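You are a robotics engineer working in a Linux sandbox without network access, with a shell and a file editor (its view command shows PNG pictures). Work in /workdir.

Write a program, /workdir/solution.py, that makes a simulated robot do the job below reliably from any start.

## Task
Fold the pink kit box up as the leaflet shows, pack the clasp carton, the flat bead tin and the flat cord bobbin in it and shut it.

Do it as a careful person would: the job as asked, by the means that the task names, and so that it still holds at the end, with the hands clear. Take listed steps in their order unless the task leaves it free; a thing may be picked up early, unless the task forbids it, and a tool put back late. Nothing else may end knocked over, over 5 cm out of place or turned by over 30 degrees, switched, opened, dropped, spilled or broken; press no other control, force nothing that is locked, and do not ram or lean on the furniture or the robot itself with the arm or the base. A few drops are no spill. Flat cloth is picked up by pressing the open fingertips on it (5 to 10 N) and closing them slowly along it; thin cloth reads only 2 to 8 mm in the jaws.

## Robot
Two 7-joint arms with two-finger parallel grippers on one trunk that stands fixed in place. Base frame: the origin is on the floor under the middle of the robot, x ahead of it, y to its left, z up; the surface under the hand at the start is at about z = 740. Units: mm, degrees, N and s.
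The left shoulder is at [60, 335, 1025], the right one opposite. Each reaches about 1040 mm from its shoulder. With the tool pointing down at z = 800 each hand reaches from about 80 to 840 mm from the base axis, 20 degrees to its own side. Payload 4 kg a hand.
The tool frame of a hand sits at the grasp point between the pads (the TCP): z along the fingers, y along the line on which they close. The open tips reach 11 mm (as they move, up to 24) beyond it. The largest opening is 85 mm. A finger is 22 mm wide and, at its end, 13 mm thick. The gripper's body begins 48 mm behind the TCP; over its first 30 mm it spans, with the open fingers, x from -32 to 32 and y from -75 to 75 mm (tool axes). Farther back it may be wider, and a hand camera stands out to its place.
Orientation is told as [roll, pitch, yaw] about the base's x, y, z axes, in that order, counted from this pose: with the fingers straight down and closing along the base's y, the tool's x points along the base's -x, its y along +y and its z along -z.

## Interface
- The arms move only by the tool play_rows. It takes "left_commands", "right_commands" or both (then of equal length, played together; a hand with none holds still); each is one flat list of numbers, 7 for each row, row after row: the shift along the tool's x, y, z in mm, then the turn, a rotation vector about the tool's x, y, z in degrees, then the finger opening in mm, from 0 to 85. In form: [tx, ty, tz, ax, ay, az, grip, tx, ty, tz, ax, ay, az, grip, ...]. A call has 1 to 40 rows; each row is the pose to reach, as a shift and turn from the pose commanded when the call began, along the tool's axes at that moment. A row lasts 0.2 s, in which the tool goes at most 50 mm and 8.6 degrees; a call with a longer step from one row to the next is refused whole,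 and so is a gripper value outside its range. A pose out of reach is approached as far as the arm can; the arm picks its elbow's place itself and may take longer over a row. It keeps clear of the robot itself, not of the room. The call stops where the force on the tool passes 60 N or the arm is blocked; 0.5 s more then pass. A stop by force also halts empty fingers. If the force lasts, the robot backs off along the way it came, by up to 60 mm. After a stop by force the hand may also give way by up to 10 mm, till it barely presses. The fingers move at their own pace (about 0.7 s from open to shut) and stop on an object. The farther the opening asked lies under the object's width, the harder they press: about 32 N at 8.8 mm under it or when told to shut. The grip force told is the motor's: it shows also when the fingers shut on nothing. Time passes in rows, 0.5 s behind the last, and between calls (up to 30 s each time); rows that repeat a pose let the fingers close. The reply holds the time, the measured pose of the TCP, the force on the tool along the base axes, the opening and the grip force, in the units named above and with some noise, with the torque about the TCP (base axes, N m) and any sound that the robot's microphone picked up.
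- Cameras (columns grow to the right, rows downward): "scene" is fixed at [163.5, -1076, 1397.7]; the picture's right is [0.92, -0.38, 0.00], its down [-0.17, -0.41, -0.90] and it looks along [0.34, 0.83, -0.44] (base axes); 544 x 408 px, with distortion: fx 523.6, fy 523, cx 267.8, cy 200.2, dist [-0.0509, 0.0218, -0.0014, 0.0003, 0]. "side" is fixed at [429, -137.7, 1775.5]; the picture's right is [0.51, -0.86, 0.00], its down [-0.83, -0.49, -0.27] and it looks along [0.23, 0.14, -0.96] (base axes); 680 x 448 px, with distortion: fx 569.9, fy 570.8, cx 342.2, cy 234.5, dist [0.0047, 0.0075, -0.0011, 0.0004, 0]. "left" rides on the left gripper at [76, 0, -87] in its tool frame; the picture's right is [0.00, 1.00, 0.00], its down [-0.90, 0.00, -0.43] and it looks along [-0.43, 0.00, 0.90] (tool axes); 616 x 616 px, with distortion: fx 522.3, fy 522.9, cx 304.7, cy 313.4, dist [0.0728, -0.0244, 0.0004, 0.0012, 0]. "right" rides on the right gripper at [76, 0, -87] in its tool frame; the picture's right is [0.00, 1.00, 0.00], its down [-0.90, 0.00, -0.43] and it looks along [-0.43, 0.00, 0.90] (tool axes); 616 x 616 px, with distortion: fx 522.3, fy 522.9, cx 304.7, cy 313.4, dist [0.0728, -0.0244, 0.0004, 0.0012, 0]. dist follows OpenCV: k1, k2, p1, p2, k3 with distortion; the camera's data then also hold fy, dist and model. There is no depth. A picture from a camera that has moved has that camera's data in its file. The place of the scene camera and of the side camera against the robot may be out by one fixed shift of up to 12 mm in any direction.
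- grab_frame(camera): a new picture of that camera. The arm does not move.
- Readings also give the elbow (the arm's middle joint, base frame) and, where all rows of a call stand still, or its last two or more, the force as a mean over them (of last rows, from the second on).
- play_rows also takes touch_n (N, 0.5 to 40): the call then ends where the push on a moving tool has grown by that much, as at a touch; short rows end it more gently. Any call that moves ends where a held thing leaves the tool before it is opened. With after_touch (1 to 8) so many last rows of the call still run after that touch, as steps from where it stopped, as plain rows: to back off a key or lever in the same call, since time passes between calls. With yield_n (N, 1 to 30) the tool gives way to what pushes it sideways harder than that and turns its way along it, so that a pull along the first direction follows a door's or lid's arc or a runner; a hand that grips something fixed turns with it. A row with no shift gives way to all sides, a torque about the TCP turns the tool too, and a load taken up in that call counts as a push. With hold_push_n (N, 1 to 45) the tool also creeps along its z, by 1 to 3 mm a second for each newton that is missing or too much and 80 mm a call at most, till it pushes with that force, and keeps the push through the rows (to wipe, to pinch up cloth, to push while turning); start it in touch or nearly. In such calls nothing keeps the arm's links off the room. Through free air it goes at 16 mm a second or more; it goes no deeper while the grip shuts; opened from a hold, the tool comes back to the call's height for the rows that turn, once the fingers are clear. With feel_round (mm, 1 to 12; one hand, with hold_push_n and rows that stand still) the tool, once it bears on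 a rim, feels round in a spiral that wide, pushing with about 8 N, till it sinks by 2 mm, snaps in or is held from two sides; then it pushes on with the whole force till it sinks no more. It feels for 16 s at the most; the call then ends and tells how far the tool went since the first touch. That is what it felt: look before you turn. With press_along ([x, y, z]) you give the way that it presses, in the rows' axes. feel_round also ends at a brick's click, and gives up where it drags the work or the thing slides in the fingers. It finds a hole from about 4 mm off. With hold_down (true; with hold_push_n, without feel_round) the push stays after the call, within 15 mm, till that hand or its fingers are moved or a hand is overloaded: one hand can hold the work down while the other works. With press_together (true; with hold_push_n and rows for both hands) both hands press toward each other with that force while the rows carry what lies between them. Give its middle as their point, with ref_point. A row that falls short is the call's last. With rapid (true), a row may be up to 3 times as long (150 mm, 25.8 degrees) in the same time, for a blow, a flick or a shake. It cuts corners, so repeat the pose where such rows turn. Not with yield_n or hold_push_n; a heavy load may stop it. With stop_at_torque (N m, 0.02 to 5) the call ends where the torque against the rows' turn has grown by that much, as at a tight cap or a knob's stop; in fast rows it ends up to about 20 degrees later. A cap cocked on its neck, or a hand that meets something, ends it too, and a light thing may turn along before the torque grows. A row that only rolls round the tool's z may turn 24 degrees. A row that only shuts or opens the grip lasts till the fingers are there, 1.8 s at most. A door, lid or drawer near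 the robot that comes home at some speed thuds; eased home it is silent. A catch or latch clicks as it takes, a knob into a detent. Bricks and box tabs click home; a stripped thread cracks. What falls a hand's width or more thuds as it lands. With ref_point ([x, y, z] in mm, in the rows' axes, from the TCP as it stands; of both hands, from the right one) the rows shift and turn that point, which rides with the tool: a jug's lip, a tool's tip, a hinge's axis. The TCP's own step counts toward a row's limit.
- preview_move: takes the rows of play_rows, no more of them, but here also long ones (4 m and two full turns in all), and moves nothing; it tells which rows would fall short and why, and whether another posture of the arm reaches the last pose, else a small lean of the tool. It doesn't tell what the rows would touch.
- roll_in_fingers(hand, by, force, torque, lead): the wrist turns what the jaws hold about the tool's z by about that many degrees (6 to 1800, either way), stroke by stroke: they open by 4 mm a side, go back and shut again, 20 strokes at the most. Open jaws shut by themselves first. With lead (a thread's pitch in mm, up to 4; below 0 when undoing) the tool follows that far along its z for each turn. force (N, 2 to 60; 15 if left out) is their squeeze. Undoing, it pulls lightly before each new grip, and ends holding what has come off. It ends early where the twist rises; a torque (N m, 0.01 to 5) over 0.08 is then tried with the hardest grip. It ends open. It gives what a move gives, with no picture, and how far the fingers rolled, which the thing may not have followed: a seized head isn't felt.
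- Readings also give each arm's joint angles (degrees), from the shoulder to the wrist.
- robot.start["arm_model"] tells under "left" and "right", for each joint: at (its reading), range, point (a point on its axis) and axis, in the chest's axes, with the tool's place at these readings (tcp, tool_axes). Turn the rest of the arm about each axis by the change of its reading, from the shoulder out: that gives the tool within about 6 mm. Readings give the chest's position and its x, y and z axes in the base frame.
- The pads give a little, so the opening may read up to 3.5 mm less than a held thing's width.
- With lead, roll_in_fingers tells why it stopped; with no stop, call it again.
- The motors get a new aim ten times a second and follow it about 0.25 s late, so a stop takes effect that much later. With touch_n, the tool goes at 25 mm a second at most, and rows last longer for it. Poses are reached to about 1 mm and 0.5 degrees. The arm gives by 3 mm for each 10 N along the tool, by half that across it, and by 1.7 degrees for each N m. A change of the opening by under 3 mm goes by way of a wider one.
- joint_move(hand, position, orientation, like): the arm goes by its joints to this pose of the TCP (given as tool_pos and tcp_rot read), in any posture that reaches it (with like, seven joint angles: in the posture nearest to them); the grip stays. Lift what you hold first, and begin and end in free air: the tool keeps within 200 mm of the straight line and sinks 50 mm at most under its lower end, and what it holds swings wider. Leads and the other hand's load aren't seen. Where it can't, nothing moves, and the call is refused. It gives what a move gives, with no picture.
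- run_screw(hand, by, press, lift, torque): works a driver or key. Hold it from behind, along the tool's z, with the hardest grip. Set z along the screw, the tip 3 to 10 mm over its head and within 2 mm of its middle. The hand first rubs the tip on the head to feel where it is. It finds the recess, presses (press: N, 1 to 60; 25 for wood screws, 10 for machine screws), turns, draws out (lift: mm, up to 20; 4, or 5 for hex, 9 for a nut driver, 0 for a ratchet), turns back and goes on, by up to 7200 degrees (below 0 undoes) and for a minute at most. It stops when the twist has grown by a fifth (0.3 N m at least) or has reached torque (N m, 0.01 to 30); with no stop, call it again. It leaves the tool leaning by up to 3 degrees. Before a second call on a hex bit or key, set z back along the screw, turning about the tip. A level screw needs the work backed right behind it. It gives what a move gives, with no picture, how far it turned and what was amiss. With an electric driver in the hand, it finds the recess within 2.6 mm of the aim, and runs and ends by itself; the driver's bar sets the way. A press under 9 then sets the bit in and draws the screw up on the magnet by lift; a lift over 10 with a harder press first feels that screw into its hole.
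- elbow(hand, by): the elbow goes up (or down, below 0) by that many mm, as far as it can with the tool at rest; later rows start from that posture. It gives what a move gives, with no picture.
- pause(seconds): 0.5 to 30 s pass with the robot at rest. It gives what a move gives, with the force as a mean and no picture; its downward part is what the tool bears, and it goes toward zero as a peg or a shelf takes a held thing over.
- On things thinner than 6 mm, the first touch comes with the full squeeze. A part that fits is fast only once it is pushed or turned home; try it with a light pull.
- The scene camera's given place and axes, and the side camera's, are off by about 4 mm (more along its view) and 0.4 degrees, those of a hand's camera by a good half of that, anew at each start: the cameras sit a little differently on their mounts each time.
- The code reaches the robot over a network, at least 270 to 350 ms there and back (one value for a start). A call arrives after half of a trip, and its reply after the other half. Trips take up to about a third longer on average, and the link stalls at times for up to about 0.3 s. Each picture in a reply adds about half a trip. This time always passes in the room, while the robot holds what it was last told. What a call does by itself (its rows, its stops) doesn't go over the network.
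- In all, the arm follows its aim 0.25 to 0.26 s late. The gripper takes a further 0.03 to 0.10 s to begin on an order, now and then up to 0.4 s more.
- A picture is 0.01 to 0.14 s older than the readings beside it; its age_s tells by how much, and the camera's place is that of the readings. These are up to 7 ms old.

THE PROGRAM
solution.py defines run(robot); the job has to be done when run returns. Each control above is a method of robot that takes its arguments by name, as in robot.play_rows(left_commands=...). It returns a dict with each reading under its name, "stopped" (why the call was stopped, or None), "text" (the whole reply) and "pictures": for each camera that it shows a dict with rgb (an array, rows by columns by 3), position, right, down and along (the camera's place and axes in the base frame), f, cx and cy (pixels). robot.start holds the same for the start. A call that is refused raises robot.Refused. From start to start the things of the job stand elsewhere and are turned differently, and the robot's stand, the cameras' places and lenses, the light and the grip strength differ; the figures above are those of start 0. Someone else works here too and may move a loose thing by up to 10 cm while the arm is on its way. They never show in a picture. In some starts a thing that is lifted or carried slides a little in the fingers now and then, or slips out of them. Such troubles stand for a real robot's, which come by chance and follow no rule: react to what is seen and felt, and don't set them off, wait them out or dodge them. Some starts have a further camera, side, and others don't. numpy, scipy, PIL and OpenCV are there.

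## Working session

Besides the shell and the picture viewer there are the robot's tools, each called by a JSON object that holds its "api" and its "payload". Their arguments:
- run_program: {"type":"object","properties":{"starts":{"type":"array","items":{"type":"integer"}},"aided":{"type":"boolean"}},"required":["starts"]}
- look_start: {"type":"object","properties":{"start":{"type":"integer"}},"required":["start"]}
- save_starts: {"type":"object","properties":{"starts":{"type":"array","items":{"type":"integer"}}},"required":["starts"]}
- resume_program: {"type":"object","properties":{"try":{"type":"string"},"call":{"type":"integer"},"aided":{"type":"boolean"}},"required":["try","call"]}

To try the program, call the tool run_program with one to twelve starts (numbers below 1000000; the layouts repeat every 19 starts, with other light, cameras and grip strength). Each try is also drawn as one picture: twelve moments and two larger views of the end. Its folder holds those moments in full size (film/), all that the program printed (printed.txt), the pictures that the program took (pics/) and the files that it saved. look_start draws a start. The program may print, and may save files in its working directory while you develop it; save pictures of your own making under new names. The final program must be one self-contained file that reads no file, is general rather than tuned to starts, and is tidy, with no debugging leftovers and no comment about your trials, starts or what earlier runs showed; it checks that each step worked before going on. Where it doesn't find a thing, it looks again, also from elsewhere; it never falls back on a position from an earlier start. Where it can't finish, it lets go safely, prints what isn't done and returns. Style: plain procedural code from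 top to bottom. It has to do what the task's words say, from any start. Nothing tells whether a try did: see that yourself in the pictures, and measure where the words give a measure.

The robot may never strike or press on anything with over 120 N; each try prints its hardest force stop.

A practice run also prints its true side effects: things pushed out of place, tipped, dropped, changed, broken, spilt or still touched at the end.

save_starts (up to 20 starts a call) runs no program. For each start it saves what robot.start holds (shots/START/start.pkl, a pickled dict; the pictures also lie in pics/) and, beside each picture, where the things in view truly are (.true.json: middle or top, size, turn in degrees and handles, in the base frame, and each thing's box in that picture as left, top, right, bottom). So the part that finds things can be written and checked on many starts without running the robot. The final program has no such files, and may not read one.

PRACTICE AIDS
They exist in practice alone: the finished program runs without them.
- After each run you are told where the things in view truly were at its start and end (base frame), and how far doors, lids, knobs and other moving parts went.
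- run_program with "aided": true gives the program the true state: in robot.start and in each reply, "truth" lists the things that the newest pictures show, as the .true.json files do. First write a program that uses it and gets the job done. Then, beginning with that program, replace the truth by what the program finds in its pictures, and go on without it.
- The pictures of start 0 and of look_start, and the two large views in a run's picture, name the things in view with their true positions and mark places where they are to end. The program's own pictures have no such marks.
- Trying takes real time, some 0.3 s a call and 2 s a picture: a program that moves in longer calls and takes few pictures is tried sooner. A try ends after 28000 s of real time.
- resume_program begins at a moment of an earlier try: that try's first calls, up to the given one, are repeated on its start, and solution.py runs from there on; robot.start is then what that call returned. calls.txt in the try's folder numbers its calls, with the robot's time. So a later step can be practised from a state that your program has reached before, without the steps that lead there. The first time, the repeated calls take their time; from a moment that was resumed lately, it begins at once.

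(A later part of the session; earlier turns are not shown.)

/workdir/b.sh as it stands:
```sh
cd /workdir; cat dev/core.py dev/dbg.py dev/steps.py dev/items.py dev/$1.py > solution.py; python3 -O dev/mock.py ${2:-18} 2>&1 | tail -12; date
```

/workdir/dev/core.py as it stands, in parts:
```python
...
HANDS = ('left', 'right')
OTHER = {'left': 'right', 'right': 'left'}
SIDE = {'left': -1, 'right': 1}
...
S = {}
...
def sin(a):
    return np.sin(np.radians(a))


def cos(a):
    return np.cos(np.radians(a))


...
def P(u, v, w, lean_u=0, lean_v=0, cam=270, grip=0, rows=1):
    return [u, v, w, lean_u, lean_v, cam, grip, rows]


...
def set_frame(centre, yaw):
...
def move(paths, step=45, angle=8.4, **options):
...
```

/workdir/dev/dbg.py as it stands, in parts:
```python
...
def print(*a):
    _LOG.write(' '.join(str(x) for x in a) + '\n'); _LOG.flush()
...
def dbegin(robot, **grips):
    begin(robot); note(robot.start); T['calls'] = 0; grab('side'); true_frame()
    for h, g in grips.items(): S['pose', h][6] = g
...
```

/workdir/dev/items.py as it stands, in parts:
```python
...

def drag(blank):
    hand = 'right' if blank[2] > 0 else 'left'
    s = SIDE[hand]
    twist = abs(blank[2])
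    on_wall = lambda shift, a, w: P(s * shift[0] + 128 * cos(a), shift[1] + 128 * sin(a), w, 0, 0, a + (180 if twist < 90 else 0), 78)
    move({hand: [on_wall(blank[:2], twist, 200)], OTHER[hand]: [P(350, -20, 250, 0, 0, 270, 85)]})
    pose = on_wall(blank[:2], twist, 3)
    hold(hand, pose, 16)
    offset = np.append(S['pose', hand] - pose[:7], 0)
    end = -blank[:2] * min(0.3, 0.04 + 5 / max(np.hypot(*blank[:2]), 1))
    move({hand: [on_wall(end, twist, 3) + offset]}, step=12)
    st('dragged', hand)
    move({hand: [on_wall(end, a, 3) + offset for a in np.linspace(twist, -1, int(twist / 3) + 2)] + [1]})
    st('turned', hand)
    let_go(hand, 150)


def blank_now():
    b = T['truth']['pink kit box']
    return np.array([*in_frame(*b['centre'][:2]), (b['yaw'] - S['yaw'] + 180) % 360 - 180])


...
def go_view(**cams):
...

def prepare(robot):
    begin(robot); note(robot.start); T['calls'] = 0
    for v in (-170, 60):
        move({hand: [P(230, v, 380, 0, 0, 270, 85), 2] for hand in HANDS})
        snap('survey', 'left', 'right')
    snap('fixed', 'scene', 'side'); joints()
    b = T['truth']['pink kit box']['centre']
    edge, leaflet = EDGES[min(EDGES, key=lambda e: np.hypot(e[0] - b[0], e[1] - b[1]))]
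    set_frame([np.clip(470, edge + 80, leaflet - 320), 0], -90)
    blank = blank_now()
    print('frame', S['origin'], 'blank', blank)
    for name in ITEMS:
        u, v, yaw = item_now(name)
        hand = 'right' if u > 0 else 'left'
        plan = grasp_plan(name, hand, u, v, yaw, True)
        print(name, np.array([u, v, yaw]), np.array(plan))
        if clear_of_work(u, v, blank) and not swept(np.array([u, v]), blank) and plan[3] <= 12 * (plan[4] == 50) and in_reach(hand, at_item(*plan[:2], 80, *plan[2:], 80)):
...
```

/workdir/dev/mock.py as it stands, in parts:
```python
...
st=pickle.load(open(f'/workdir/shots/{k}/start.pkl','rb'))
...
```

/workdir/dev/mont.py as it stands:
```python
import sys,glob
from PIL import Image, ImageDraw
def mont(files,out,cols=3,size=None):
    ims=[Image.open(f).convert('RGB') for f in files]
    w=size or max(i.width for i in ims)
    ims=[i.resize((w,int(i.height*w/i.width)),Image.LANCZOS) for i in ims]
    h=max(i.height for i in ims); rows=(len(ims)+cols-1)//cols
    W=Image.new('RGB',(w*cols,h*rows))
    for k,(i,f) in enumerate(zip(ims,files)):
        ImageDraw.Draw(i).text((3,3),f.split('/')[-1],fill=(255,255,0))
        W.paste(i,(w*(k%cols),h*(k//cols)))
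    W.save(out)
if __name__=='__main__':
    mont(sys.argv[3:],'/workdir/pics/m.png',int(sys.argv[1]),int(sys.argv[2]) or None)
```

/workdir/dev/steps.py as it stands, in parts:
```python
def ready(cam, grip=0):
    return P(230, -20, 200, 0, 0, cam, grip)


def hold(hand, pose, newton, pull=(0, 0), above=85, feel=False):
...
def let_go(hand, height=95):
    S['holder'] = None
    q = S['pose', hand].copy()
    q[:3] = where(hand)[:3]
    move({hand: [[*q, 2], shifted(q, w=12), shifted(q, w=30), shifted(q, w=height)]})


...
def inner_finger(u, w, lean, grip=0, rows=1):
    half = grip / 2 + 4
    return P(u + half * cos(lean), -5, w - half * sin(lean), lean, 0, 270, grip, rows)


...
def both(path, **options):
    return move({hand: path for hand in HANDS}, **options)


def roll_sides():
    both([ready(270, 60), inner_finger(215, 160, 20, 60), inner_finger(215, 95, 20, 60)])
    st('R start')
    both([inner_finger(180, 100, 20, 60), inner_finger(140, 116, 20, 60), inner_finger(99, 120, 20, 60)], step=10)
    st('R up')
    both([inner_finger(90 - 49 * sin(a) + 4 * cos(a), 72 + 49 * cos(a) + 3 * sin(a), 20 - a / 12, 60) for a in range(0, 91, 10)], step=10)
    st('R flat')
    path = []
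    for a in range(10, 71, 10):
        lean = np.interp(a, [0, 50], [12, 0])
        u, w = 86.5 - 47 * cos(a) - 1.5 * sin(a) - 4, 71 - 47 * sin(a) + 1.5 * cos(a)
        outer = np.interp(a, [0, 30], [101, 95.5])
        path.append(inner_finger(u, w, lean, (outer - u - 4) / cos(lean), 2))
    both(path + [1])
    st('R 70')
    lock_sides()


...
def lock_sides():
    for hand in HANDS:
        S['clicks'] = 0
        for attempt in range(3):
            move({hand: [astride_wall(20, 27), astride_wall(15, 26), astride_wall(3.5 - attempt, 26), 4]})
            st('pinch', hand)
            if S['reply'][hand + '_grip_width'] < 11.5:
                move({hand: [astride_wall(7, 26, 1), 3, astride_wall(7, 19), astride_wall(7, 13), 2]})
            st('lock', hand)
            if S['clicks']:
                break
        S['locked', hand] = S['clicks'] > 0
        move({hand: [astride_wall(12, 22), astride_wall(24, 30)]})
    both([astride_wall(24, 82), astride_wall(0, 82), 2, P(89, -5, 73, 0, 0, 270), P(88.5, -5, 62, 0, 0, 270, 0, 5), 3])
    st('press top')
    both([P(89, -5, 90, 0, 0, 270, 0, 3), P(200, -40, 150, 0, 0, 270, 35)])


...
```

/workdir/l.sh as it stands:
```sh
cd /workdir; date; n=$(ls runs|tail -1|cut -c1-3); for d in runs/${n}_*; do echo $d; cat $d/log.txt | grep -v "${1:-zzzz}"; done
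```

```bash
cd /workdir; grep -v "    hold" runs/043_start21/log.txt | cut -c1-190 | tail -n +12; echo; grep -E "blank|!!|LOOK" runs/043_start28/log.txt | cut -c1-230; tail -2 runs/043_start34/log.txt | cut -c1-250
```

```text
flat bead tin [329. 132. 163.] (np.int64(330), np.int64(130))
clasp carton [303. 227. -29.] [303. 227. 241.   0.  56.]
blank [-30.  -8. -37.]
dragged #39 t63 | l [99.7 78.6  2.2] F[ 6 -1 14] g80.1 |  box [-3 -2  1] -39 t0
turned #40 t66 | l [120.9   4.    1.9] F[-1  5 12] g80.5 |  box [ 0 -9  1] -9 t0
    !! left tool
blank [ -0. -10.  -9.]
dragged #51 t87 | l [126.6  17.6   2.3] F[ 0 -6 17] g79.9 |  box [ 0 -4  1] -10 t0
turned #52 t89 | l [127.6   2.6   2.3] F[ 0  5 12] g80.1 |  box [1 1 1] -3 t0
    !! left tool
blank [ 1. -0. -3.]
LOOK calib #67 t112 [414.  -1.] -93.0 
F held #74 t132 | l [  40.9 -140.9    3.6] F[-1  1  0] | r [13.5 40.5  2.3] F[ 1  3 30] g85.4 |  box [1 0 2] 0 t0
  tip #75 t134 | l [  41.2 -138.5   -0.2] F[ 1 -2  6] |  box [1 0 2] 0 t0
  feel 2.0 #76 t135 | l [  41.7 -134.5   -0. ] F[ 0 -5  1] |  box [1 0 2] 0 t0
  push 6.5 #77 t137 | l [  42.8 -133.6    0.2] F[ -1 -12   2] |  box [0 0 2] 0 t0
lift1 #78 t141 | l [  44.1 -120.2   39.7] F[  3 -14   4] | fw=35 box [0 1 1] 0 t0
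F 45 #80 t146 | l [  42.4 -115.3   32.3] F[ 1 -8  1] | r [13.6 40.5  2.3] F[ 1  6 29] g85.4 | fw=44 box [0 0 2] 0 t0
F pressed #81 t155 | l [ 49.1 -18.3  34.3] F[ 0 -6  9] | r [13.8 40.3  2.3] F[ 1  7 29] g85.4 | fw=148 lfe=-32 rfe=-32 box [0 0 1] 0 t0
LOOK F #93 t179 [414.  -1.] -93.0 fw=85 lfe=-14 rfe=-14
held #97 t194 | l [231.6 197.6 151.7] F[ 1 -1  1] | r [  0.3 -12.5   4.3] F[ 2 -3 27] g85.5 | fw=85 lfe=-14 rfe=-14 box [0 0 1] 0 t0
  tip #99 t198 | l [106.5 229.3   0.1] F[0 0 1] |  box [0 0 1] 0 t0
  feel 2.0 #100 t200 | l [105.9 224.8  -0.1] F[0 3 1] |  box [0 0 1] 0 t0
  feel 5.0 #101 t202 | l [107.6 223.3   0.5] F[1 8 0] |  box [0 0 1] 0 t0
  push 4.9 #102 t203 | l [107.8 223.2   0.5] F[1 8 0] |  box [0 0 1] 0 t0
lift1 #103 t209 | l [106.7 175.5 113.9] F[1 6 4] | bw=36 lid=14 llw=8 box [0 0 1] 0 t0
under #105 t216 | l [ 69.7 250.   12.4] F[0 2 1] | bw=11 lid=-0 llw=1 box [0 0 1] 0 t0
100 #106 t221 | l [ 66.4  29.5 195. ] F[0 1 0] | bw=96 lid=8 box [0 0 1] 0 t0
LOOK B1 #118 t244 [413.  -1.] -93.0 fw=85 bw=40 lfe=-14 rfe=-14
flap #122 t258 | l [179.8 239.1  51.3] F[ 0 -1  1] | r [173.4  -0.7   4.6] F[ 2 -1 29] g83.6 | bw=40 box [0 0 2] 0 t0
pressed #124 t270 | l [-0.9 11.8 33.9] F[2 2 9] | r [173.4  -0.7   4.6] F[ 2  0 29] g83.6 | bw=148 lbe=-27 lid=1 rbe=-27 box [0 0 1] 0 t0
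    !! left tool
LOOK B2 #137 t302 [413.  -1.] -93.0 fw=83 bw=85 lfe=-14 lbe=-10 rfe=-14 rbe=-10
ear 1 #143 t320 | l [110.2 -53.   16.8] F[ 2 -1  0] g44.8 | fw=90 lbe=-10 lfe=68 rbe=-10 box [0 0 2] 0 t0
ear 3 #144 t325 | l [ 66.  -47.6  39.2] F[1 0 0] g26.2 | fw=84 lfe=138 box [0 0 2] 0 t0
ear 4 #145 t329 | l [ 62.2 -54.2  39.3] F[ 2 -1  0] g12.9 | lfe=163 box [0 0 2] 0 t0
ear done #146 t332 | l [190.7 -61.5  61. ] F[0 0 0] g45.1 | lfe=91 box [0 0 2] 0 t0
LOOK ear #153 t352 [413.  -1.] -93.0 fw=84 bw=85 lfe=91 lbe=-10 rfe=-14 rbe=-10
ear 1 #155 t358 | l [110.3  52.   15.6] F[ 2  0 -1] g45.2 | lbe=68 box [0 0 2] 0 t0
ear 3 #156 t362 | l [66.9 45.7 39.3] F[1 0 0] g26.3 | bw=85 lbe=137 box [0 0 2] 0 t0
ear 4 #157 t366 | l [62.5 52.1 39. ] F[0 1 0] g12.6 | lbe=162 box [0 0 2] 0 t0
ear done #158 t369 | l [190.6  59.9  59.9] F[-1  0  1] g45.0 | lbe=91 box [0 0 2] 0 t0
LOOK ear #165 t389 [413.  -1.] -93.0 fw=84 bw=85 lfe=91 lbe=91 rfe=-14 rbe=-10
    !! left tool
LOOK ears #177 t414 [412.  -1.] -93.0 fw=84 bw=85 lfe=91 lbe=91 rfe=-14 rbe=-10
ear 1 #183 t433 | r [110.8 -52.2  15.7] F[2 0 0] g44.8 | fw=89 rfe=67 box [0 0 2] 0 t0
ear 3 #184 t437 | r [ 66.6 -46.3  39.6] F[ 1 -1  0] g26.4 | fw=85 rfe=138 box [0 1 2] 0 t0
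ear 4 #185 t441 | r [ 62.5 -53.1  39.8] F[ 1  0 -1] g12.9 | rfe=162 box [0 1 2] 0 t0
ear done #186 t444 | r [190.4 -60.9  60. ] F[-1  0  0] g44.5 | rfe=91 box [0 1 2] 0 t0
LOOK ear #193 t464 [413.  -1.] -93.0 fw=84 bw=84 lfe=91 lbe=91 rfe=91 rbe=-10
ear 1 #195 t471 | r [110.3  51.9  16.4] F[0 0 1] g45.6 | rbe=68 box [0 0 2] 0 t0
ear 3 #196 t475 | r [65.8 46.9 38.6] F[0 0 1] g26.8 | rbe=138 box [0 0 2] 0 t0
ear 4 #197 t479 | r [62.8 51.9 39.4] F[0 0 0] g13.5 | rbe=160 box [0 0 2] 0 t0
ear done #198 t482 | r [189.6  57.9  60.8] F[0 0 0] g45.6 | rbe=90 box [ 0 -1  2] 0 t0
LOOK ear #205 t502 [413.  -1.] -93.0 fw=84 bw=85 lfe=91 lbe=91 rfe=91 rbe=90
    !! left tool
LOOK ears #217 t527 [412.  -1.] -93.0 fw=84 bw=85 lfe=91 lbe=91 rfe=91 rbe=90
S held #222 t544 | l [ 0.3 -5.2  2. ] F[ 3 -1 23] g62.4 | r [253.4  -1.8   5.2] F[-1 -1 -1] | lid=-1 box [0 0 1] 0 t0
  tip #223 t546 | r [250.8  -0.6  -0.1] F[2 0 4] |  box [0 0 1] 0 t0
  feel 2.0 #224 t548 | r [246.9  -0.7  -0.1] F[5 1 0] |  box [0 0 1] 0 t0
  push 3.8 #225 t549 | r [246.8  -0.7  -0.1] F[9 1 0] |  box [0 0 1] 0 t0
lift1 #226 t553 | r [224.7  -0.6  50.3] F[8 0 7] | riw=38 rwt=11 box [0 0 1] 0 t0
S 30 #228 t559 | r [211.5  -5.8  52.3] F[2 0 0] | riw=32 row=12 box [0 0 1] 0 t0
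S 94 #229 t566 | r [ 90.   -5.9 104.5] F[1 0 1] | riw=27 row=86 rwt=8 box [0 0 1] 0 t0
    !! left tool
LOOK side #243 t596 [412.  -1.] -93.0 fw=84 bw=85 lfe=91 lbe=91 row=44 riw=16 rfe=91 rbe=90
S held #248 t614 | l [251.    1.8   4.5] F[-1 -1  0] | r [-0.9 -5.8  2.1] F[ 3  0 23] g62.1 | row=44 box [0 0 1] 0 t0
  tip #249 t616 | l [249.7   1.4  -0.1] F[-1  1  1] |  box [0 0 1] 0 t0
  feel 2.0 #250 t617 | l [247.1   0.8  -0.2] F[5 1 3] |  box [0 0 1] 0 t0
  push 3.7 #251 t619 | l [247.    0.8  -0.2] F[10  0  4] |  box [0 0 1] 0 t0
lift1 #252 t623 | l [222.5  -0.2  48.3] F[3 1 2] | liw=38 lwt=13 box [0 0 1] 0 t0
S 30 #254 t629 | l [211.5  -4.4  52.4] F[ 0  0 -1] | liw=31 low=13 lwt=10 box [0 0 1] 0 t0
S 94 #255 t636 | l [ 89.5  -4.7 105. ] F[ 1 -1  0] | liw=23 low=88 lwt=6 box [0 0 1] 0 t0
    !! left tool
LOOK side #269 t666 [412.  -1.] -93.0 fw=84 bw=85 low=45 liw=17 lfe=91 lbe=91 row=44 riw=16 rfe=91 rbe=90
R start #270 t676 | l [246.6  -5.6  82.7] F[0 0 0] g60.4 | r [247.   -5.1  83.8] F[ 0 -1  1] g60.0 | liw=17 low=45 lwt=1 riw=16 rwt=1 box [0 0 1] 0 t0
R up #271 t679 | l [131.7  -6.7 107.4] F[ 0 -1  0] g60.4 | r [132.3  -5.1 107.6] F[ 0 -1  0] g60.0 | liw=20 low=81 lwt=3 riw=20 row=82 rwt=4 box [2 0 2] 0 t0
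R flat #272 t682 | l [74.7 -6.1 67.7] F[-1  0  2] g60.4 | r [75.  -6.  68.2] F[-1  0  2] g60.0 | liw=71 low=90 lwt=22 riw=51 row=90 rwt=41 box [ 1 -1  1] 0 t0
R 70 #273 t686 | l [81.3 -5.8 27.7] F[-2  0  3] g27.1 | r [83.3 -6.5 28. ] F[-2  0  2] g26.9 | liw=134 riw=66 rwt=93 box [ 0 -1  1] 0 t0
pinch #274 t690 | l [89.7 -5.6 25.6] F[0 0 2] g9.0 | liw=121 lwt=58 rfe=89 box [ 0 -1  1] 0 t0
lock #275 t692 | l [89.5 -5.5 21.5] F[ 2 -1 17] g9.0 | liw=119 lwt=61 box [ 0 -1  1] 0 t0
pinch #276 t696 | l [89.6 -6.4 25.1] F[-1  0  0] g9.0 | liw=122 lwt=58 box [0 0 3] 0 t1
lock #277 t699 | l [89.5 -6.2 22. ] F[ 1 -4 20] g9.0 |  box [1 0 2] 0 t0
pinch #278 t702 | l [89.9 -5.9 24.9] F[-1 -1  0] g9.0 |  box [0 0 6] 0 t1
lock #279 t705 | l [90.1 -5.4 19.9] F[ 2 -3 15] g9.0 |  box [0 1 2] 0 t0
pinch #281 t710 | r [90.3 -4.8 28.6] F[-4  1  4] g9.2 | lbe=89 lfe=89 liw=116 lwt=45 riw=109 rwt=71 box [0 1 2] 0 t0
lock #282 t713 | r [90.2 -4.7 28.2] F[ 3 -5 33] g9.2 | riw=106 rwt=74 box [0 1 2] 0 t0
pinch #283 t716 | r [90.6 -5.3 26.5] F[-2  0  0] g9.8 | riw=100 rwt=80 box [0 1 2] 0 t0
    !! heard: click, click
lock #284 t719 | r [90.4 -5.2 26.4] F[ 4 -4 32] g9.8 |  box [0 1 1] 0 t0
press top #286 t725 | l [90.  -6.1 68. ] F[ 3 -5 14] g9.4 | r [90.  -4.6 70.6] F[ 2 -2 19] g9.7 | liw=121 lwt=58 box [  0 -22  34] 0 t38
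    !! stopped in row 6 (left hand): the arm was blocked (hand on something outside); the commanded pose is now the measured one

frame [520.   0. 740.] blank [-52.  65. -20.]
blank [-52.  65. -20.]
    !! left tool
blank [ 3.  4. -2.]
LOOK calib #56 t96 [524.  -3.] -92.0 
LOOK F #82 t166 [525.  -2.] -92.0 fw=85 lfe=-14 rfe=-14
    !! left hand out of reach, approached as far as the arm can: row 4 (row 4: joint 4 at its end (1 is at the shoulder); short by 29.0 mm and 2.0 degrees)
blank [  5.  76. 145.]
    !! right hand out of reach, approached as far as the arm can: row 15 (row 15: joint 4 at its end (1 is at the shoulder); short by 6.0 mm and 2.0 degrees)
```

```bash
cd /workdir && for r in 033 034 035; do echo $r; grep -E "^(S done|R |pinch|lock|press|    !! h)" runs/${r}_*/log.txt | cut -c1-200 | cut -d: -f2- | tail -16; done; ls runs/043_start21/film; grep -E "^(269|270) " runs/043_start21/calls.txt
```

```text
033
 click, click
 click, click
press top #9 t336 | l [88.6 -5.5 72.8] F[0 0 2] | r [87.6 -5.2 72.6] F[ 1 -1  3] |  box [0 0 1] 0 t0
press top #10 t337 | l [88.3 -5.5 72.5] F[-1 -1  7] | r [87.2 -5.2 72.3] F[ 3 -2 10] |  box [0 0 1] 0 t0
press top #11 t339 | l [87.8 -5.6 72.4] F[ 2 -2 15] | r [87.1 -5.3 72.1] F[ 0 -1 14] | rfe=91 riw=95 rwt=84 box [0 0 1] 0 t0
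press top #12 t340 | l [87.5 -5.6 71.6] F[ 2 -3 19] | r [87.  -5.3 71.7] F[ 4 -1 18] | liw=93 lwt=87 riw=92 rwt=87 box [0 0 1] 0 t0
034
lock #2 t324 | l [87.9 -4.1 26.7] F[ 2 -5 27] g15.0 | bw=84 fw=84 lfe=89 liw=98 low=90 lwt=74 rfe=89 riw=71 row=89 rwt=90 box [-1  0  1] 0 t0
lock #4 t330 | r [87.6 -4.6 26.3] F[ 1 -4 28] g15.5 | liw=101 lwt=78 riw=98 rwt=74 box [0 1 1] 0 t0
press top #6 t336 | l [91.6 -1.2 70. ] F[ 5  3 13] g10.2 | r [88.5 -7.9 71.3] F[ 5 -7 17] g9.4 | liw=103 riw=112 rwt=68 box [  0 -31  37] 3 t41
R done #8 t338 | l [ 95.6  31.5 154. ] F[-4 -1  0] g36.2 | r [ 97.5  17.1 153.2] F[-5 -1  0] g35.6 | riw=101 box [  0   0 119] 0 t36
035
pinch #2 t324 | l [89.8 -4.6 27.2] F[-2  1  4] g9.2 | bw=84 fw=84 lfe=90 liw=109 low=90 lwt=71 rfe=89 riw=70 row=89 rwt=90 box [0 0 2] 0 t0
 click, click
lock #3 t327 | l [89.  -4.5 25.6] F[ 3 -4 26] g9.6 | liw=100 lwt=80 box [1 0 1] 0 t0
pinch #5 t332 | r [89.5 -5.5 26.7] F[-2  0  4] g9.1 | riw=110 rwt=70 box [-1  0  2] 0 t0
 click, click
lock #6 t335 | r [89.1 -5.3 24.9] F[ 4 -5 26] g9.6 | riw=100 rwt=80 box [-1  0  1] 0 t0
press top #8 t341 | l [88.4 -5.  71.4] F[ 5 -3 19] | r [87.6 -4.9 71.7] F[ 3 -3 21] | lfe=91 liw=92 lwt=88 rfe=91 riw=93 rwt=87 box [-1 -4  1] 0 t0
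R done #10 t343 | l [201.9 -36.7 151.3] F[0 0 0] g34.8 | r [199.3 -36.8 151.7] F[-1  0  0] g34.9 | lfe=89 rfe=89 box [0 0 1] 0 t0
00_0s.png
01_20s.png
02_56s.png
03_81s.png
04_108s.png
05_146s.png
06_213s.png
07_267s.png
08_346s.png
09_438s.png
10_623s.png
11_727s.png
269 666.9 s grab_frame
270 675.6 s play_rows
```

```bash
cd /workdir && for r in 029 030 031 032 033; do echo $r; grep -hE "^(S done|R |pinch|lock|    !! h)" runs/${r}_*/log.txt | cut -c1-175 | tail -9; done; grep -E "^(269|270|271|272|273|274|275) " runs/043_start21/calls.txt | tr '\n' ';'
```

```text
029
030
031
R start #38 t309 | l [247.8  -4.   82.5] F[0 1 0] g60.7 | r [247.1  -5.2  81.5] F[0 0 0] g60.6 | low=48 box [0 0 1] 0 t0
R up #39 t313 | l [131.1  -3.4 108.3] F[0 0 0] g60.7 | r [131.3  -5.3 108.3] F[0 0 0] g60.6 | liw=18 low=83 lwt=3 riw=19 row=82 rwt=3 box [ 0 -1  2] 0 t0
R flat #40 t316 | l [74.9 -3.1 67.4] F[0 0 2] g60.7 | r [73.8 -4.4 67.8] F[0 0 1] g60.7 | liw=41 low=90 lwt=50 riw=43 row=90 rwt=48 box [0 0 1] 0 t0
R 40 #41 t318 | l [74.  -3.7 40.6] F[-1  0  2] g46.4 | r [71.6 -5.  40.2] F[-1  0  1] g45.8 | lfe=89 low=88 lwt=88 rwt=87 box [0 0 1] 0 t0
R 70 #42 t321 | l [82.9 -4.  27.1] F[0 1 2] g24.5 | r [82.  -5.2 27.7] F[0 1 1] g26.0 | liw=71 rfe=91 riw=70 rwt=89 box [0 0 1] 0 t0
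R 90 #43 t323 | l [87.4 -3.6 27. ] F[-5 -1  6] g15.4 | r [87.  -4.8 26.7] F[-6 -1  6] g16.4 | liw=99 lwt=74 riw=94 rwt=77 box [0 0 1] 0 t0
R pinch #44 t326 | l [89.6 -3.4 27.2] F[-2  0  5] g9.1 | r [90.8 -4.4 26.9] F[-1 -1  8] g9.2 | liw=112 low=90 lwt=68 riw=110 rwt=70 box [1 1 1] 0 t0
R out #45 t330 | l [201.8 -38.  151. ] F[0 0 0] g35.4 | r [198.6 -40.4 149.5] F[0 0 0] g35.3 | lbe=87 liw=62 low=52 lwt=49 rfe=89 riw=62 row=52 rwt=47 box [ -47 -110   55] -8 
R done #46 t330 | l [163.5  50.2 151. ] F[1 0 0] g35.4 | r [233.3 103.5 149.5] F[0 0 0] g35.3 |  box [ 0  0 55] 0 t82
032
033
    !! heard: click, click
    !! heard: click, click
269 666.9 s grab_frame;270 675.6 s play_rows;271 679.3 s play_rows;272 682.2 s play_rows;273 686.1 s play_rows;274 689.7 s play_rows;275 692.5 s play_rows;
```

```bash
cd /workdir
python3 - <<'E'
s=open('dev/steps.py').read()
def cut(a,b,new):
    global s
    i=s.index(a); j=s.index(b,i) if b else len(s); s=s[:i]+new+s[j:]
cut('def roll_sides','RIM = ','''def over_wall(angle, r, rows=1):
    top = np.clip(angle - 35, 0, 90)
    lean = np.interp(angle, [0, 90, 140], [20, 12, 0])
    out = 1.5 + 4 * abs(cos(angle + lean))
    u = 93 - 6.5 * sin(top) - r * sin(angle) + out * cos(angle)
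    w = 71 + 6.5 * cos(top) + r * cos(angle) + out * sin(angle)
    grip = (np.interp(angle, [110, 140], [130, 95.5]) - u - 4) / cos(lean)
    return inner_finger(u, w, lean, min(grip, 60), rows)


def roll_sides():
    both([ready(270, 60), inner_finger(215, 160, 20, 60), inner_finger(215, 95, 20, 60)])
    st('R start')
    both([inner_finger(180, 100, 20, 60), inner_finger(140, 116, 20, 60), inner_finger(101, 120, 20, 60), over_wall(0, 18)], step=10)
    st('R up')
    both([over_wall(a, 17) for a in range(10, 81, 10)] + [1])
    st('R 80')
    both([over_wall(a, 17) for a in range(90, 131, 10)] + [3])
    st('R 130')
    both([over_wall(128, 26, 2), over_wall(132, 36, 2), over_wall(140, 46, 2), over_wall(150, 47, 2), over_wall(160, 47, 2), 1])
    st('R 160')
    lock_sides()


def astride_wall(grip, w, rows=2):
    return P(min(95.5 - grip / 2, 89.7), -5, w, 0, 0, 270, grip, rows)


def lock_sides():
    for hand in HANDS:
        S['clicks'] = 0
        for attempt in range(4):
            move({hand: [astride_wall(20, 27), astride_wall(15, 26), astride_wall(3.5 - attempt, 26), 4]})
            st('pinch %.0f' % S['reply'][hand + '_gripper_force'], hand)
            if S['reply'][hand + '_grip_width'] < 11.5:
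                move({hand: [astride_wall(7, 26, 1), 3, astride_wall(7, 19), astride_wall(7, 12), 4]})
            st('lock %.0f' % S['reply'][hand + '_gripper_force'], hand)
            if S['clicks']:
                break
        S['locked', hand] = S['clicks'] > 0
        move({hand: [astride_wall(12, 22), astride_wall(24, 30)]})
    if S['locked', 'left'] and S['locked', 'right']:
        both([astride_wall(24, 82), astride_wall(0, 82), 2, P(89, -5, 73, 0, 0, 270), P(88.5, -5, 62, 0, 0, 270, 0, 5), 3])
        st('press top')
        both([P(89, -5, 90, 0, 0, 270, 0, 3), P(200, -40, 150, 0, 0, 270, 35)])
    else:
        both([over_wall(a, 47) for a in range(150, 20, -15)] + [inner_finger(90, 150, 20, 60), ready(270, 60)])


''')
open('dev/steps.py','w').write(s)
s=open('dev/items.py').read()
cut('def drag','def blank_now','''def drag(blank):
    wall = blank[2] + (180 if blank[2] < 0 else 0)
    stroke = np.clip(blank[2] + np.clip(blank[2], -5, 5), -80, 80)
    hand = 'right' if blank[0] + 128 * cos(wall) > 0 else 'left'
    s = SIDE[hand]
    first = 90 + s * (wall - 90)
    last = first - s * stroke
    spin = 180 if max(first, last) < 100 else 0
    on_wall = lambda shift, a, w: P(s * shift[0] + 128 * cos(a), shift[1] + 128 * sin(a), w, 0, 0, a + spin, 78)
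    move({hand: [on_wall(blank[:2], first, 100)], OTHER[hand]: [P(350, -20, 250, 0, 0, 270, 85)]})
    pose = on_wall(blank[:2], first, 3)
    hold(hand, pose, 16, above=30)
    offset = np.append(S['pose', hand] - pose[:7], 0)
    end = -blank[:2] * min(0.3, 0.04 + 5 / max(np.hypot(*blank[:2]), 1))
    move({hand: [on_wall(end, first, 3) + offset]}, step=12)
    move({hand: [on_wall(end, a, 3) + offset for a in np.linspace(first, last, int(abs(stroke) / 3) + 2)] + [1]})
    let_go(hand, 100)


''')
s=s.replace("set_frame([np.clip(470, edge + 80, leaflet - 320), 0], -90)","set_frame([np.clip(470, edge + 68, leaflet - 320), 20], -90)")
s=s.replace("    for attempt in range(3):\n        go_view(left=270","    for attempt in range(5):\n        go_view(left=270")
open('dev/items.py','w').write(s)
s=open('dev/e11.py').read()
i=s.index("    prepare(robot)"); j=s.index("    roll_sides()")
open('dev/e12.py','w').write(s[:i]+"    dbegin(robot, left=85, right=85)\n"+s[j:])
E
sh b.sh e12 18
```

```text
ok 121 calls 369 s
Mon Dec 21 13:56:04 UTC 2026
```

{"api": "resume_program", "payload": {"try": "runs/043_start21", "call": 269, "aided": true}}

```text
start 21: the program ran to its end; ended at 765 s after 35 calls; force stops 0; side effects: none; picture: runs/044_start21/film.png
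truly, at the start (base frame, mm): pink kit box middle [406.0, 30.0, 741.0], turned -127.0 degrees; clasp carton middle [641.0, -303.0, 748.0], turned -119.0 degrees; pink kit box inside top [409.0, 28.0, 743.0], turned -127.0 degrees; flat bead tin middle [475.0, -295.0, 748.0], turned 73.0 degrees; flat cord bobbin middle [518.0, 296.0, 748.0], turned -6.0 degrees; pink kit box left wall top middle [507.0, 162.0, 741.0], turned to 0.0 degrees (shut 90.0, open 0.0); pink kit box left outer wall middle [484.0, 132.0, 741.0], turned to -0.0 degrees (shut 90.0, open 0.0); pink kit box left inner wall middle [530.0, 191.0, 741.0], turned to 0.0 degrees (shut 90.0, open 0.0); pink kit box left back ear middle [545.0, 68.0, 741.0], turned to 0.0 degrees (shut 90.0, open 0.0); pink kit box right lid wing middle [480.0, -162.0, 741.0], turned to 0.0 degrees (shut 90.0, open 0.0); pink kit box left front ear middle [406.0, 174.0, 741.0], turned to -0.0 degrees (shut 90.0, open 0.0); pink kit box left lid wing middle [611.0, 9.0, 741.0], turned to 0.0 degrees (shut 90.0, open 0.0); pink kit box back wall middle [477.0, -24.0, 741.0], turned to -0.0 degrees (shut 90.0, open 0.0); pink kit box right back ear middle [406.0, -113.0, 741.0], turned to 0.0 degrees (shut 90.0, open 0.0); pink kit box tuck flap middle [612.0, -127.0, 741.0], turned to -0.0 degrees (shut 90.0, open 0.0); pink kit box front wall middle [336.0, 84.0, 741.0], turned to 0.0 degrees (shut 90.0, open 0.0)
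truly, at the end (base frame, mm): pink kit box middle [444.0, 10.0, 742.0], turned -93.0 degrees; clasp carton middle [641.0, -303.0, 748.0], turned -119.0 degrees; pink kit box inside top [448.0, 10.0, 743.0], turned -93.0 degrees; flat bead tin middle [546.0, -329.0, 748.0], turned 73.0 degrees; flat cord bobbin middle [544.0, 330.0, 748.0], turned -6.0 degrees; pink kit box right wall top middle [435.0, -156.0, 742.0], turned to 0.2 degrees (shut 90.0, open 0.0); pink kit box left wall top middle [453.0, 175.0, 742.0], turned to -0.3 degrees (shut 90.0, open 0.0); pink kit box right inner wall middle [433.0, -193.0, 742.0], turned to 0.3 degrees (shut 90.0, open 0.0); pink kit box left inner wall middle [456.0, 213.0, 742.0], turned to 0.3 degrees (shut 90.0, open 0.0); pink kit box right outer wall middle [437.0, -118.0, 742.0], turned to 0.0 degrees (shut 90.0, open 0.0); pink kit box left outer wall middle [451.0, 138.0, 742.0], turned to 0.0 degrees (shut 90.0, open 0.0); pink kit box right front ear middle [351.0, -99.0, 747.0], turned to -0.8 degrees (shut 90.0, open 0.0); pink kit box left front ear middle [364.0, 128.0, 747.0], turned to -0.1 degrees (shut 90.0, open 0.0); pink kit box right back ear middle [525.0, -109.0, 742.0], turned to 0.0 degrees (shut 90.0, open 0.0); pink kit box left back ear middle [537.0, 119.0, 742.0], turned to 0.1 degrees (shut 90.0, open 0.0); pink kit box front wall middle [357.0, 15.0, 748.0], turned to 10.5 degrees (shut 90.0, open 0.0)
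truly, parts that move: pink kit box left wall top turns from 90 (shut) to 0 (open) degrees: 0 at the start, -0.3 to 1.3 on the way, -0.3 at the end; pink kit box left outer wall turns from 90 (shut) to 0 (open) degrees: -0 at the start, -0 to 0.2 on the way, 0 at the end; pink kit box left inner wall turns from 90 (shut) to 0 (open) degrees: 0 at the start, 0 to 0.4 on the way, 0.3 at the end; pink kit box left back ear turns from 90 (shut) to 0 (open) degrees: 0 at the start, 0 to 0.2 on the way, 0.1 at the end; pink kit box right lid wing turns from 90 (shut) to 0 (open) degrees: 0 at the start, 0 to 0 on the way, 0 at the end; pink kit box left front ear turns from 90 (shut) to 0 (open) degrees: -0 at the start, -0.8 to 0.2 on the way, -0.1 at the end; pink kit box left lid wing turns from 90 (shut) to 0 (open) degrees: 0 at the start, 0 to 0.1 on the way, 0 at the end; pink kit box back wall turns from 90 (shut) to 0 (open) degrees: -0 at the start, -0 to 0.2 on the way, -0 at the end
```

```bash
cd /workdir && sh l.sh "    hold" | cut -c1-210
```

```text
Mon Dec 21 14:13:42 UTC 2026
runs/044_start21
R start #2 t674 | l [246.3  -4.2  82.3] F[0 0 0] g60.0 | r [247.1  -4.9  84. ] F[ 0 -1  0] g60.5 |  box [0 0 2] 0 t0
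R up #3 t678 | l [115.4  -4.5  88.6] F[-1  0  0] g30.0 | r [117.8  -4.5  89.7] F[ 0  0 -1] g29.4 | fw=10 box [0 0 2] 0 t0
R 80 #4 t682 | l [103.1  -4.   73.7] F[0 0 0] g56.2 | r [104.   -4.6  74.1] F[ 0  1 -1] g55.7 |  box [0 0 2] 0 t0
R 130 #5 t684 | l [89.4 -5.1 63.4] F[0 1 0] g32.0 | r [92.1 -4.4 62.6] F[1 0 0] g32.5 |  box [0 0 2] 0 t0
R 160 #6 t687 | l [81.5 -4.7 27.8] F[ 0  0 -1] g26.4 | r [83.  -4.6 28.9] F[0 0 0] g25.7 |  box [0 0 2] 0 t0
pinch 0 #7 t691 | l [88.5 -4.5 26.4] F[0 0 0] g3.6 |  box [0 0 2] 0 t0
lock 0 #8 t694 | l [89.4 -5.  11.8] F[ 1  0 -1] g7.2 |  box [0 0 2] 0 t0
pinch 0 #9 t698 | l [88.2 -4.7 25.4] F[ 1  0 -1] g3.0 |  box [0 0 2] 0 t0
lock 0 #10 t701 | l [88.7 -4.4 11.6] F[ 0 -1  0] g7.0 |  box [0 0 2] 0 t0
pinch 35 #11 t705 | l [89.1 -4.3 25.5] F[-1  0  0] |  box [0 0 2] 0 t0
lock 0 #12 t708 | l [88.6 -5.1 11.6] F[-1  0  0] g8.1 |  box [0 0 2] 0 t0
pinch 35 #13 t712 | l [88.7 -4.7 25.5] F[1 1 0] |  box [0 0 2] 0 t0
lock 0 #14 t715 | l [89.  -4.3 11.8] F[0 0 0] g8.1 |  box [0 0 2] 0 t0
pinch 0 #16 t720 | r [89.6 -4.  26.2] F[0 0 0] g3.5 |  box [0 0 2] 0 t0
lock 0 #17 t723 | r [91.3 -4.2 12.9] F[ 0 -1  0] g6.4 |  box [0 0 2] 0 t0
pinch 0 #18 t727 | r [90.4 -4.3 26.7] F[ 0  0 -1] g2.9 |  box [0 0 2] 0 t0
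lock 0 #19 t730 | r [91.6 -4.6 11.9] F[-1  1 -1] g7.6 |  box [0 0 2] 0 t0
pinch 34 #20 t734 | r [90.3 -4.4 26.3] F[0 1 0] |  box [0 0 2] 0 t0
lock 0 #21 t737 | r [90.3 -4.4 13.3] F[0 0 0] g8.2 |  box [0 0 2] 0 t0
pinch 34 #22 t740 | r [90.9 -3.9 26.9] F[0 1 0] |  box [0 0 2] 0 t0
lock 0 #23 t744 | r [89.8 -4.4 13. ] F[ 1  0 -1] g8.1 |  box [0 0 2] 0 t0
LOOK roll #35 t764 [444.  10.] -93.0 fw=10 tf=999
```

```bash
cd /workdir; sed -i 's/np.interp(angle, \[110, 140\], \[130, 95.5\])/np.interp(angle, [0, 90, 140], [160, 125, 95.5])/' dev/steps.py; python3 - <<'E'
import json
L=[json.loads(l) for l in open('runs/043_start21/looks.jsonl')]
print(' '.join(l['tag'].split()[0]+':'+','.join(s for s in l['shots'] if 'side' not in s) for l in L))
E
d=runs/043_start21/pics; python3 dev/mont.py 4 400 $d/002_left.png $d/003_right.png $d/005_left.png $d/006_right.png $d/011_left.png $d/060_left.png $d/063_left.png $d/066_left.png $d/2{60,64,67}_*t.png $d/268_*t.png 2>&1 | tail -1
```

```text
survey:002_left,003_right survey:005_left,006_right fixed:007_scene hover:011_left parked:019_left hover:022_right parked:030_right flat:032_left,033_right flat:044_left,045_right flat:056_left,057_right calib:059_left,060_right calib:063_left,064_right calib:066_left,067_right F:085_left,086_right F:089_left,090_right F:092_left,093_right B1:110_left,111_right B1:114_left,115_right B1:117_left,118_right B2:129_left,130_right B2:133_left,134_right B2:136_left,137_right ear:148_left ear:151_left ear:153_left ear:160_left ear:163_left ear:165_left ears:169_left,170_right ears:173_left,174_right ears:176_left,177_right ear:188_right ear:191_right ear:193_right ear:200_right ear:203_right ear:205_right ears:209_left,210_right ears:213_left,214_right ears:216_left,217_right side:235_left,236_right side:239_left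,240_right side:242_left,243_right side:261_left,262_right side:265_left,266_right side:268_left,269_right
FileNotFoundError: [Errno 2] No such file or directory: 'runs/043_start21/pics/005_left.png'
```

```bash
cd /workdir && ls runs/043_start21/pics | grep png | tr '\n' ' ' | cut -c1-900; ls runs/043_start21; ls runs/042_start19/pics | grep png | tr '\n' ' '
```

```text
000_left.png 000_right.png 000_scene.png 000_side.png 002_left.png 003_right.png 006_left.png 007_right.png 008_scene.png 009_side.png 013_left.png 023_left.png 027_right.png 037_right.png 040_left.png 041_right.png 056_left.png 057_right.png 071_left.png 072_right.png 075_left.png 076_right.png 077_side.png 079_left.png 081_right.png 083_left.png 084_right.png 108_left.png 109_right.png 110_side.png 112_left.png 113_right.png 116_left.png 117_right.png 138_left.png 139_right.png 140_side.png 142_left.png 144_right.png 146_left.png 147_right.png 161_left.png 162_right.png 163_side.png 165_left.png 166_right.png 168_left.png 169_right.png 182_left.png 183_side.png 186_left.png 188_left.png 196_left.png 197_side.png 199_left.png 202_left.png 206_left.png 207_right.png 208_side.png 210_left.png 211_right.png 214_left.png 215_right.png 227_right.png 228_side.png 230_right.png 233_right.png 2
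calls.txt
film
film.png
log.txt
looks.jsonl
pics
printed.txt
solution.py
000_left.png 000_right.png 000_scene.png 000_side.png 002_left.png 003_right.png 006_left.png 007_right.png 008_scene.png 009_side.png 011_right.png 020_right.png 023_left.png 024_right.png 040_left.png 041_right.png 056_left.png 057_right.png 072_left.png 073_right.png 075_left.png 077_right.png 079_left.png 080_right.png 
```

```bash
cd /workdir && cat > dev/data.py <<'E'
import json, glob, os, numpy as np
from PIL import Image
def load(f):
    c=json.load(open(f.replace('.png','.json'))); c['rgb']=np.array(Image.open(f).convert('RGB')); c['file']=f; c['name']=f.split('_')[-1][:-4]; return c
def looks(run):
    files=[f for f in sorted(glob.glob(run+'/pics/*.png'),key=lambda f:int(os.path.basename(f).split('_')[0])) if not os.path.basename(f).startswith('000')]
    L=[json.loads(l) for l in open(run+'/looks.jsonl')]; i=0
    for l in L:
        l['files']=[]
        for s in l['shots']:
            while not files[i].endswith(s.split('_')[1]+'.png'): i+=1
            l['files'].append(files[i]); i+=1
        l['hand files']=[f for f in l['files'] if f.endswith(('left.png','right.png'))]
    return L
E
python3 - <<'E'
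import sys; sys.path.insert(0,'dev')
from data import *; from mont import mont
L=looks('runs/043_start21')
print([(i,l['tag'][:5]) for i,l in enumerate(L)])
f=L[0]['files']+L[1]['files']+L[3]['files']+[L[i]['files'][0] for i in (10,11,12)]+[L[i]['hand files'][k] for i,k in ((-3,0),(-2,0),(-1,0),(-1,1))]
mont(f,'pics/m.png',4,480)
E
```

```text
[(0, 'surve'), (1, 'surve'), (2, 'fixed'), (3, 'hover'), (4, 'parke'), (5, 'hover'), (6, 'parke'), (7, 'flat'), (8, 'flat'), (9, 'flat'), (10, 'calib'), (11, 'calib'), (12, 'calib'), (13, 'F'), (14, 'F'), (15, 'F'), (16, 'B1'), (17, 'B1'), (18, 'B1'), (19, 'B2'), (20, 'B2'), (21, 'B2'), (22, 'ear'), (23, 'ear'), (24, 'ear'), (25, 'ear'), (26, 'ear'), (27, 'ear'), (28, 'ears'), (29, 'ears'), (30, 'ears'), (31, 'ear'), (32, 'ear'), (33, 'ear'), (34, 'ear'), (35, 'ear'), (36, 'ear'), (37, 'ears'), (38, 'ears'), (39, 'ears'), (40, 'side'), (41, 'side'), (42, 'side'), (43, 'side'), (44, 'side'), (45, 'side')]
```

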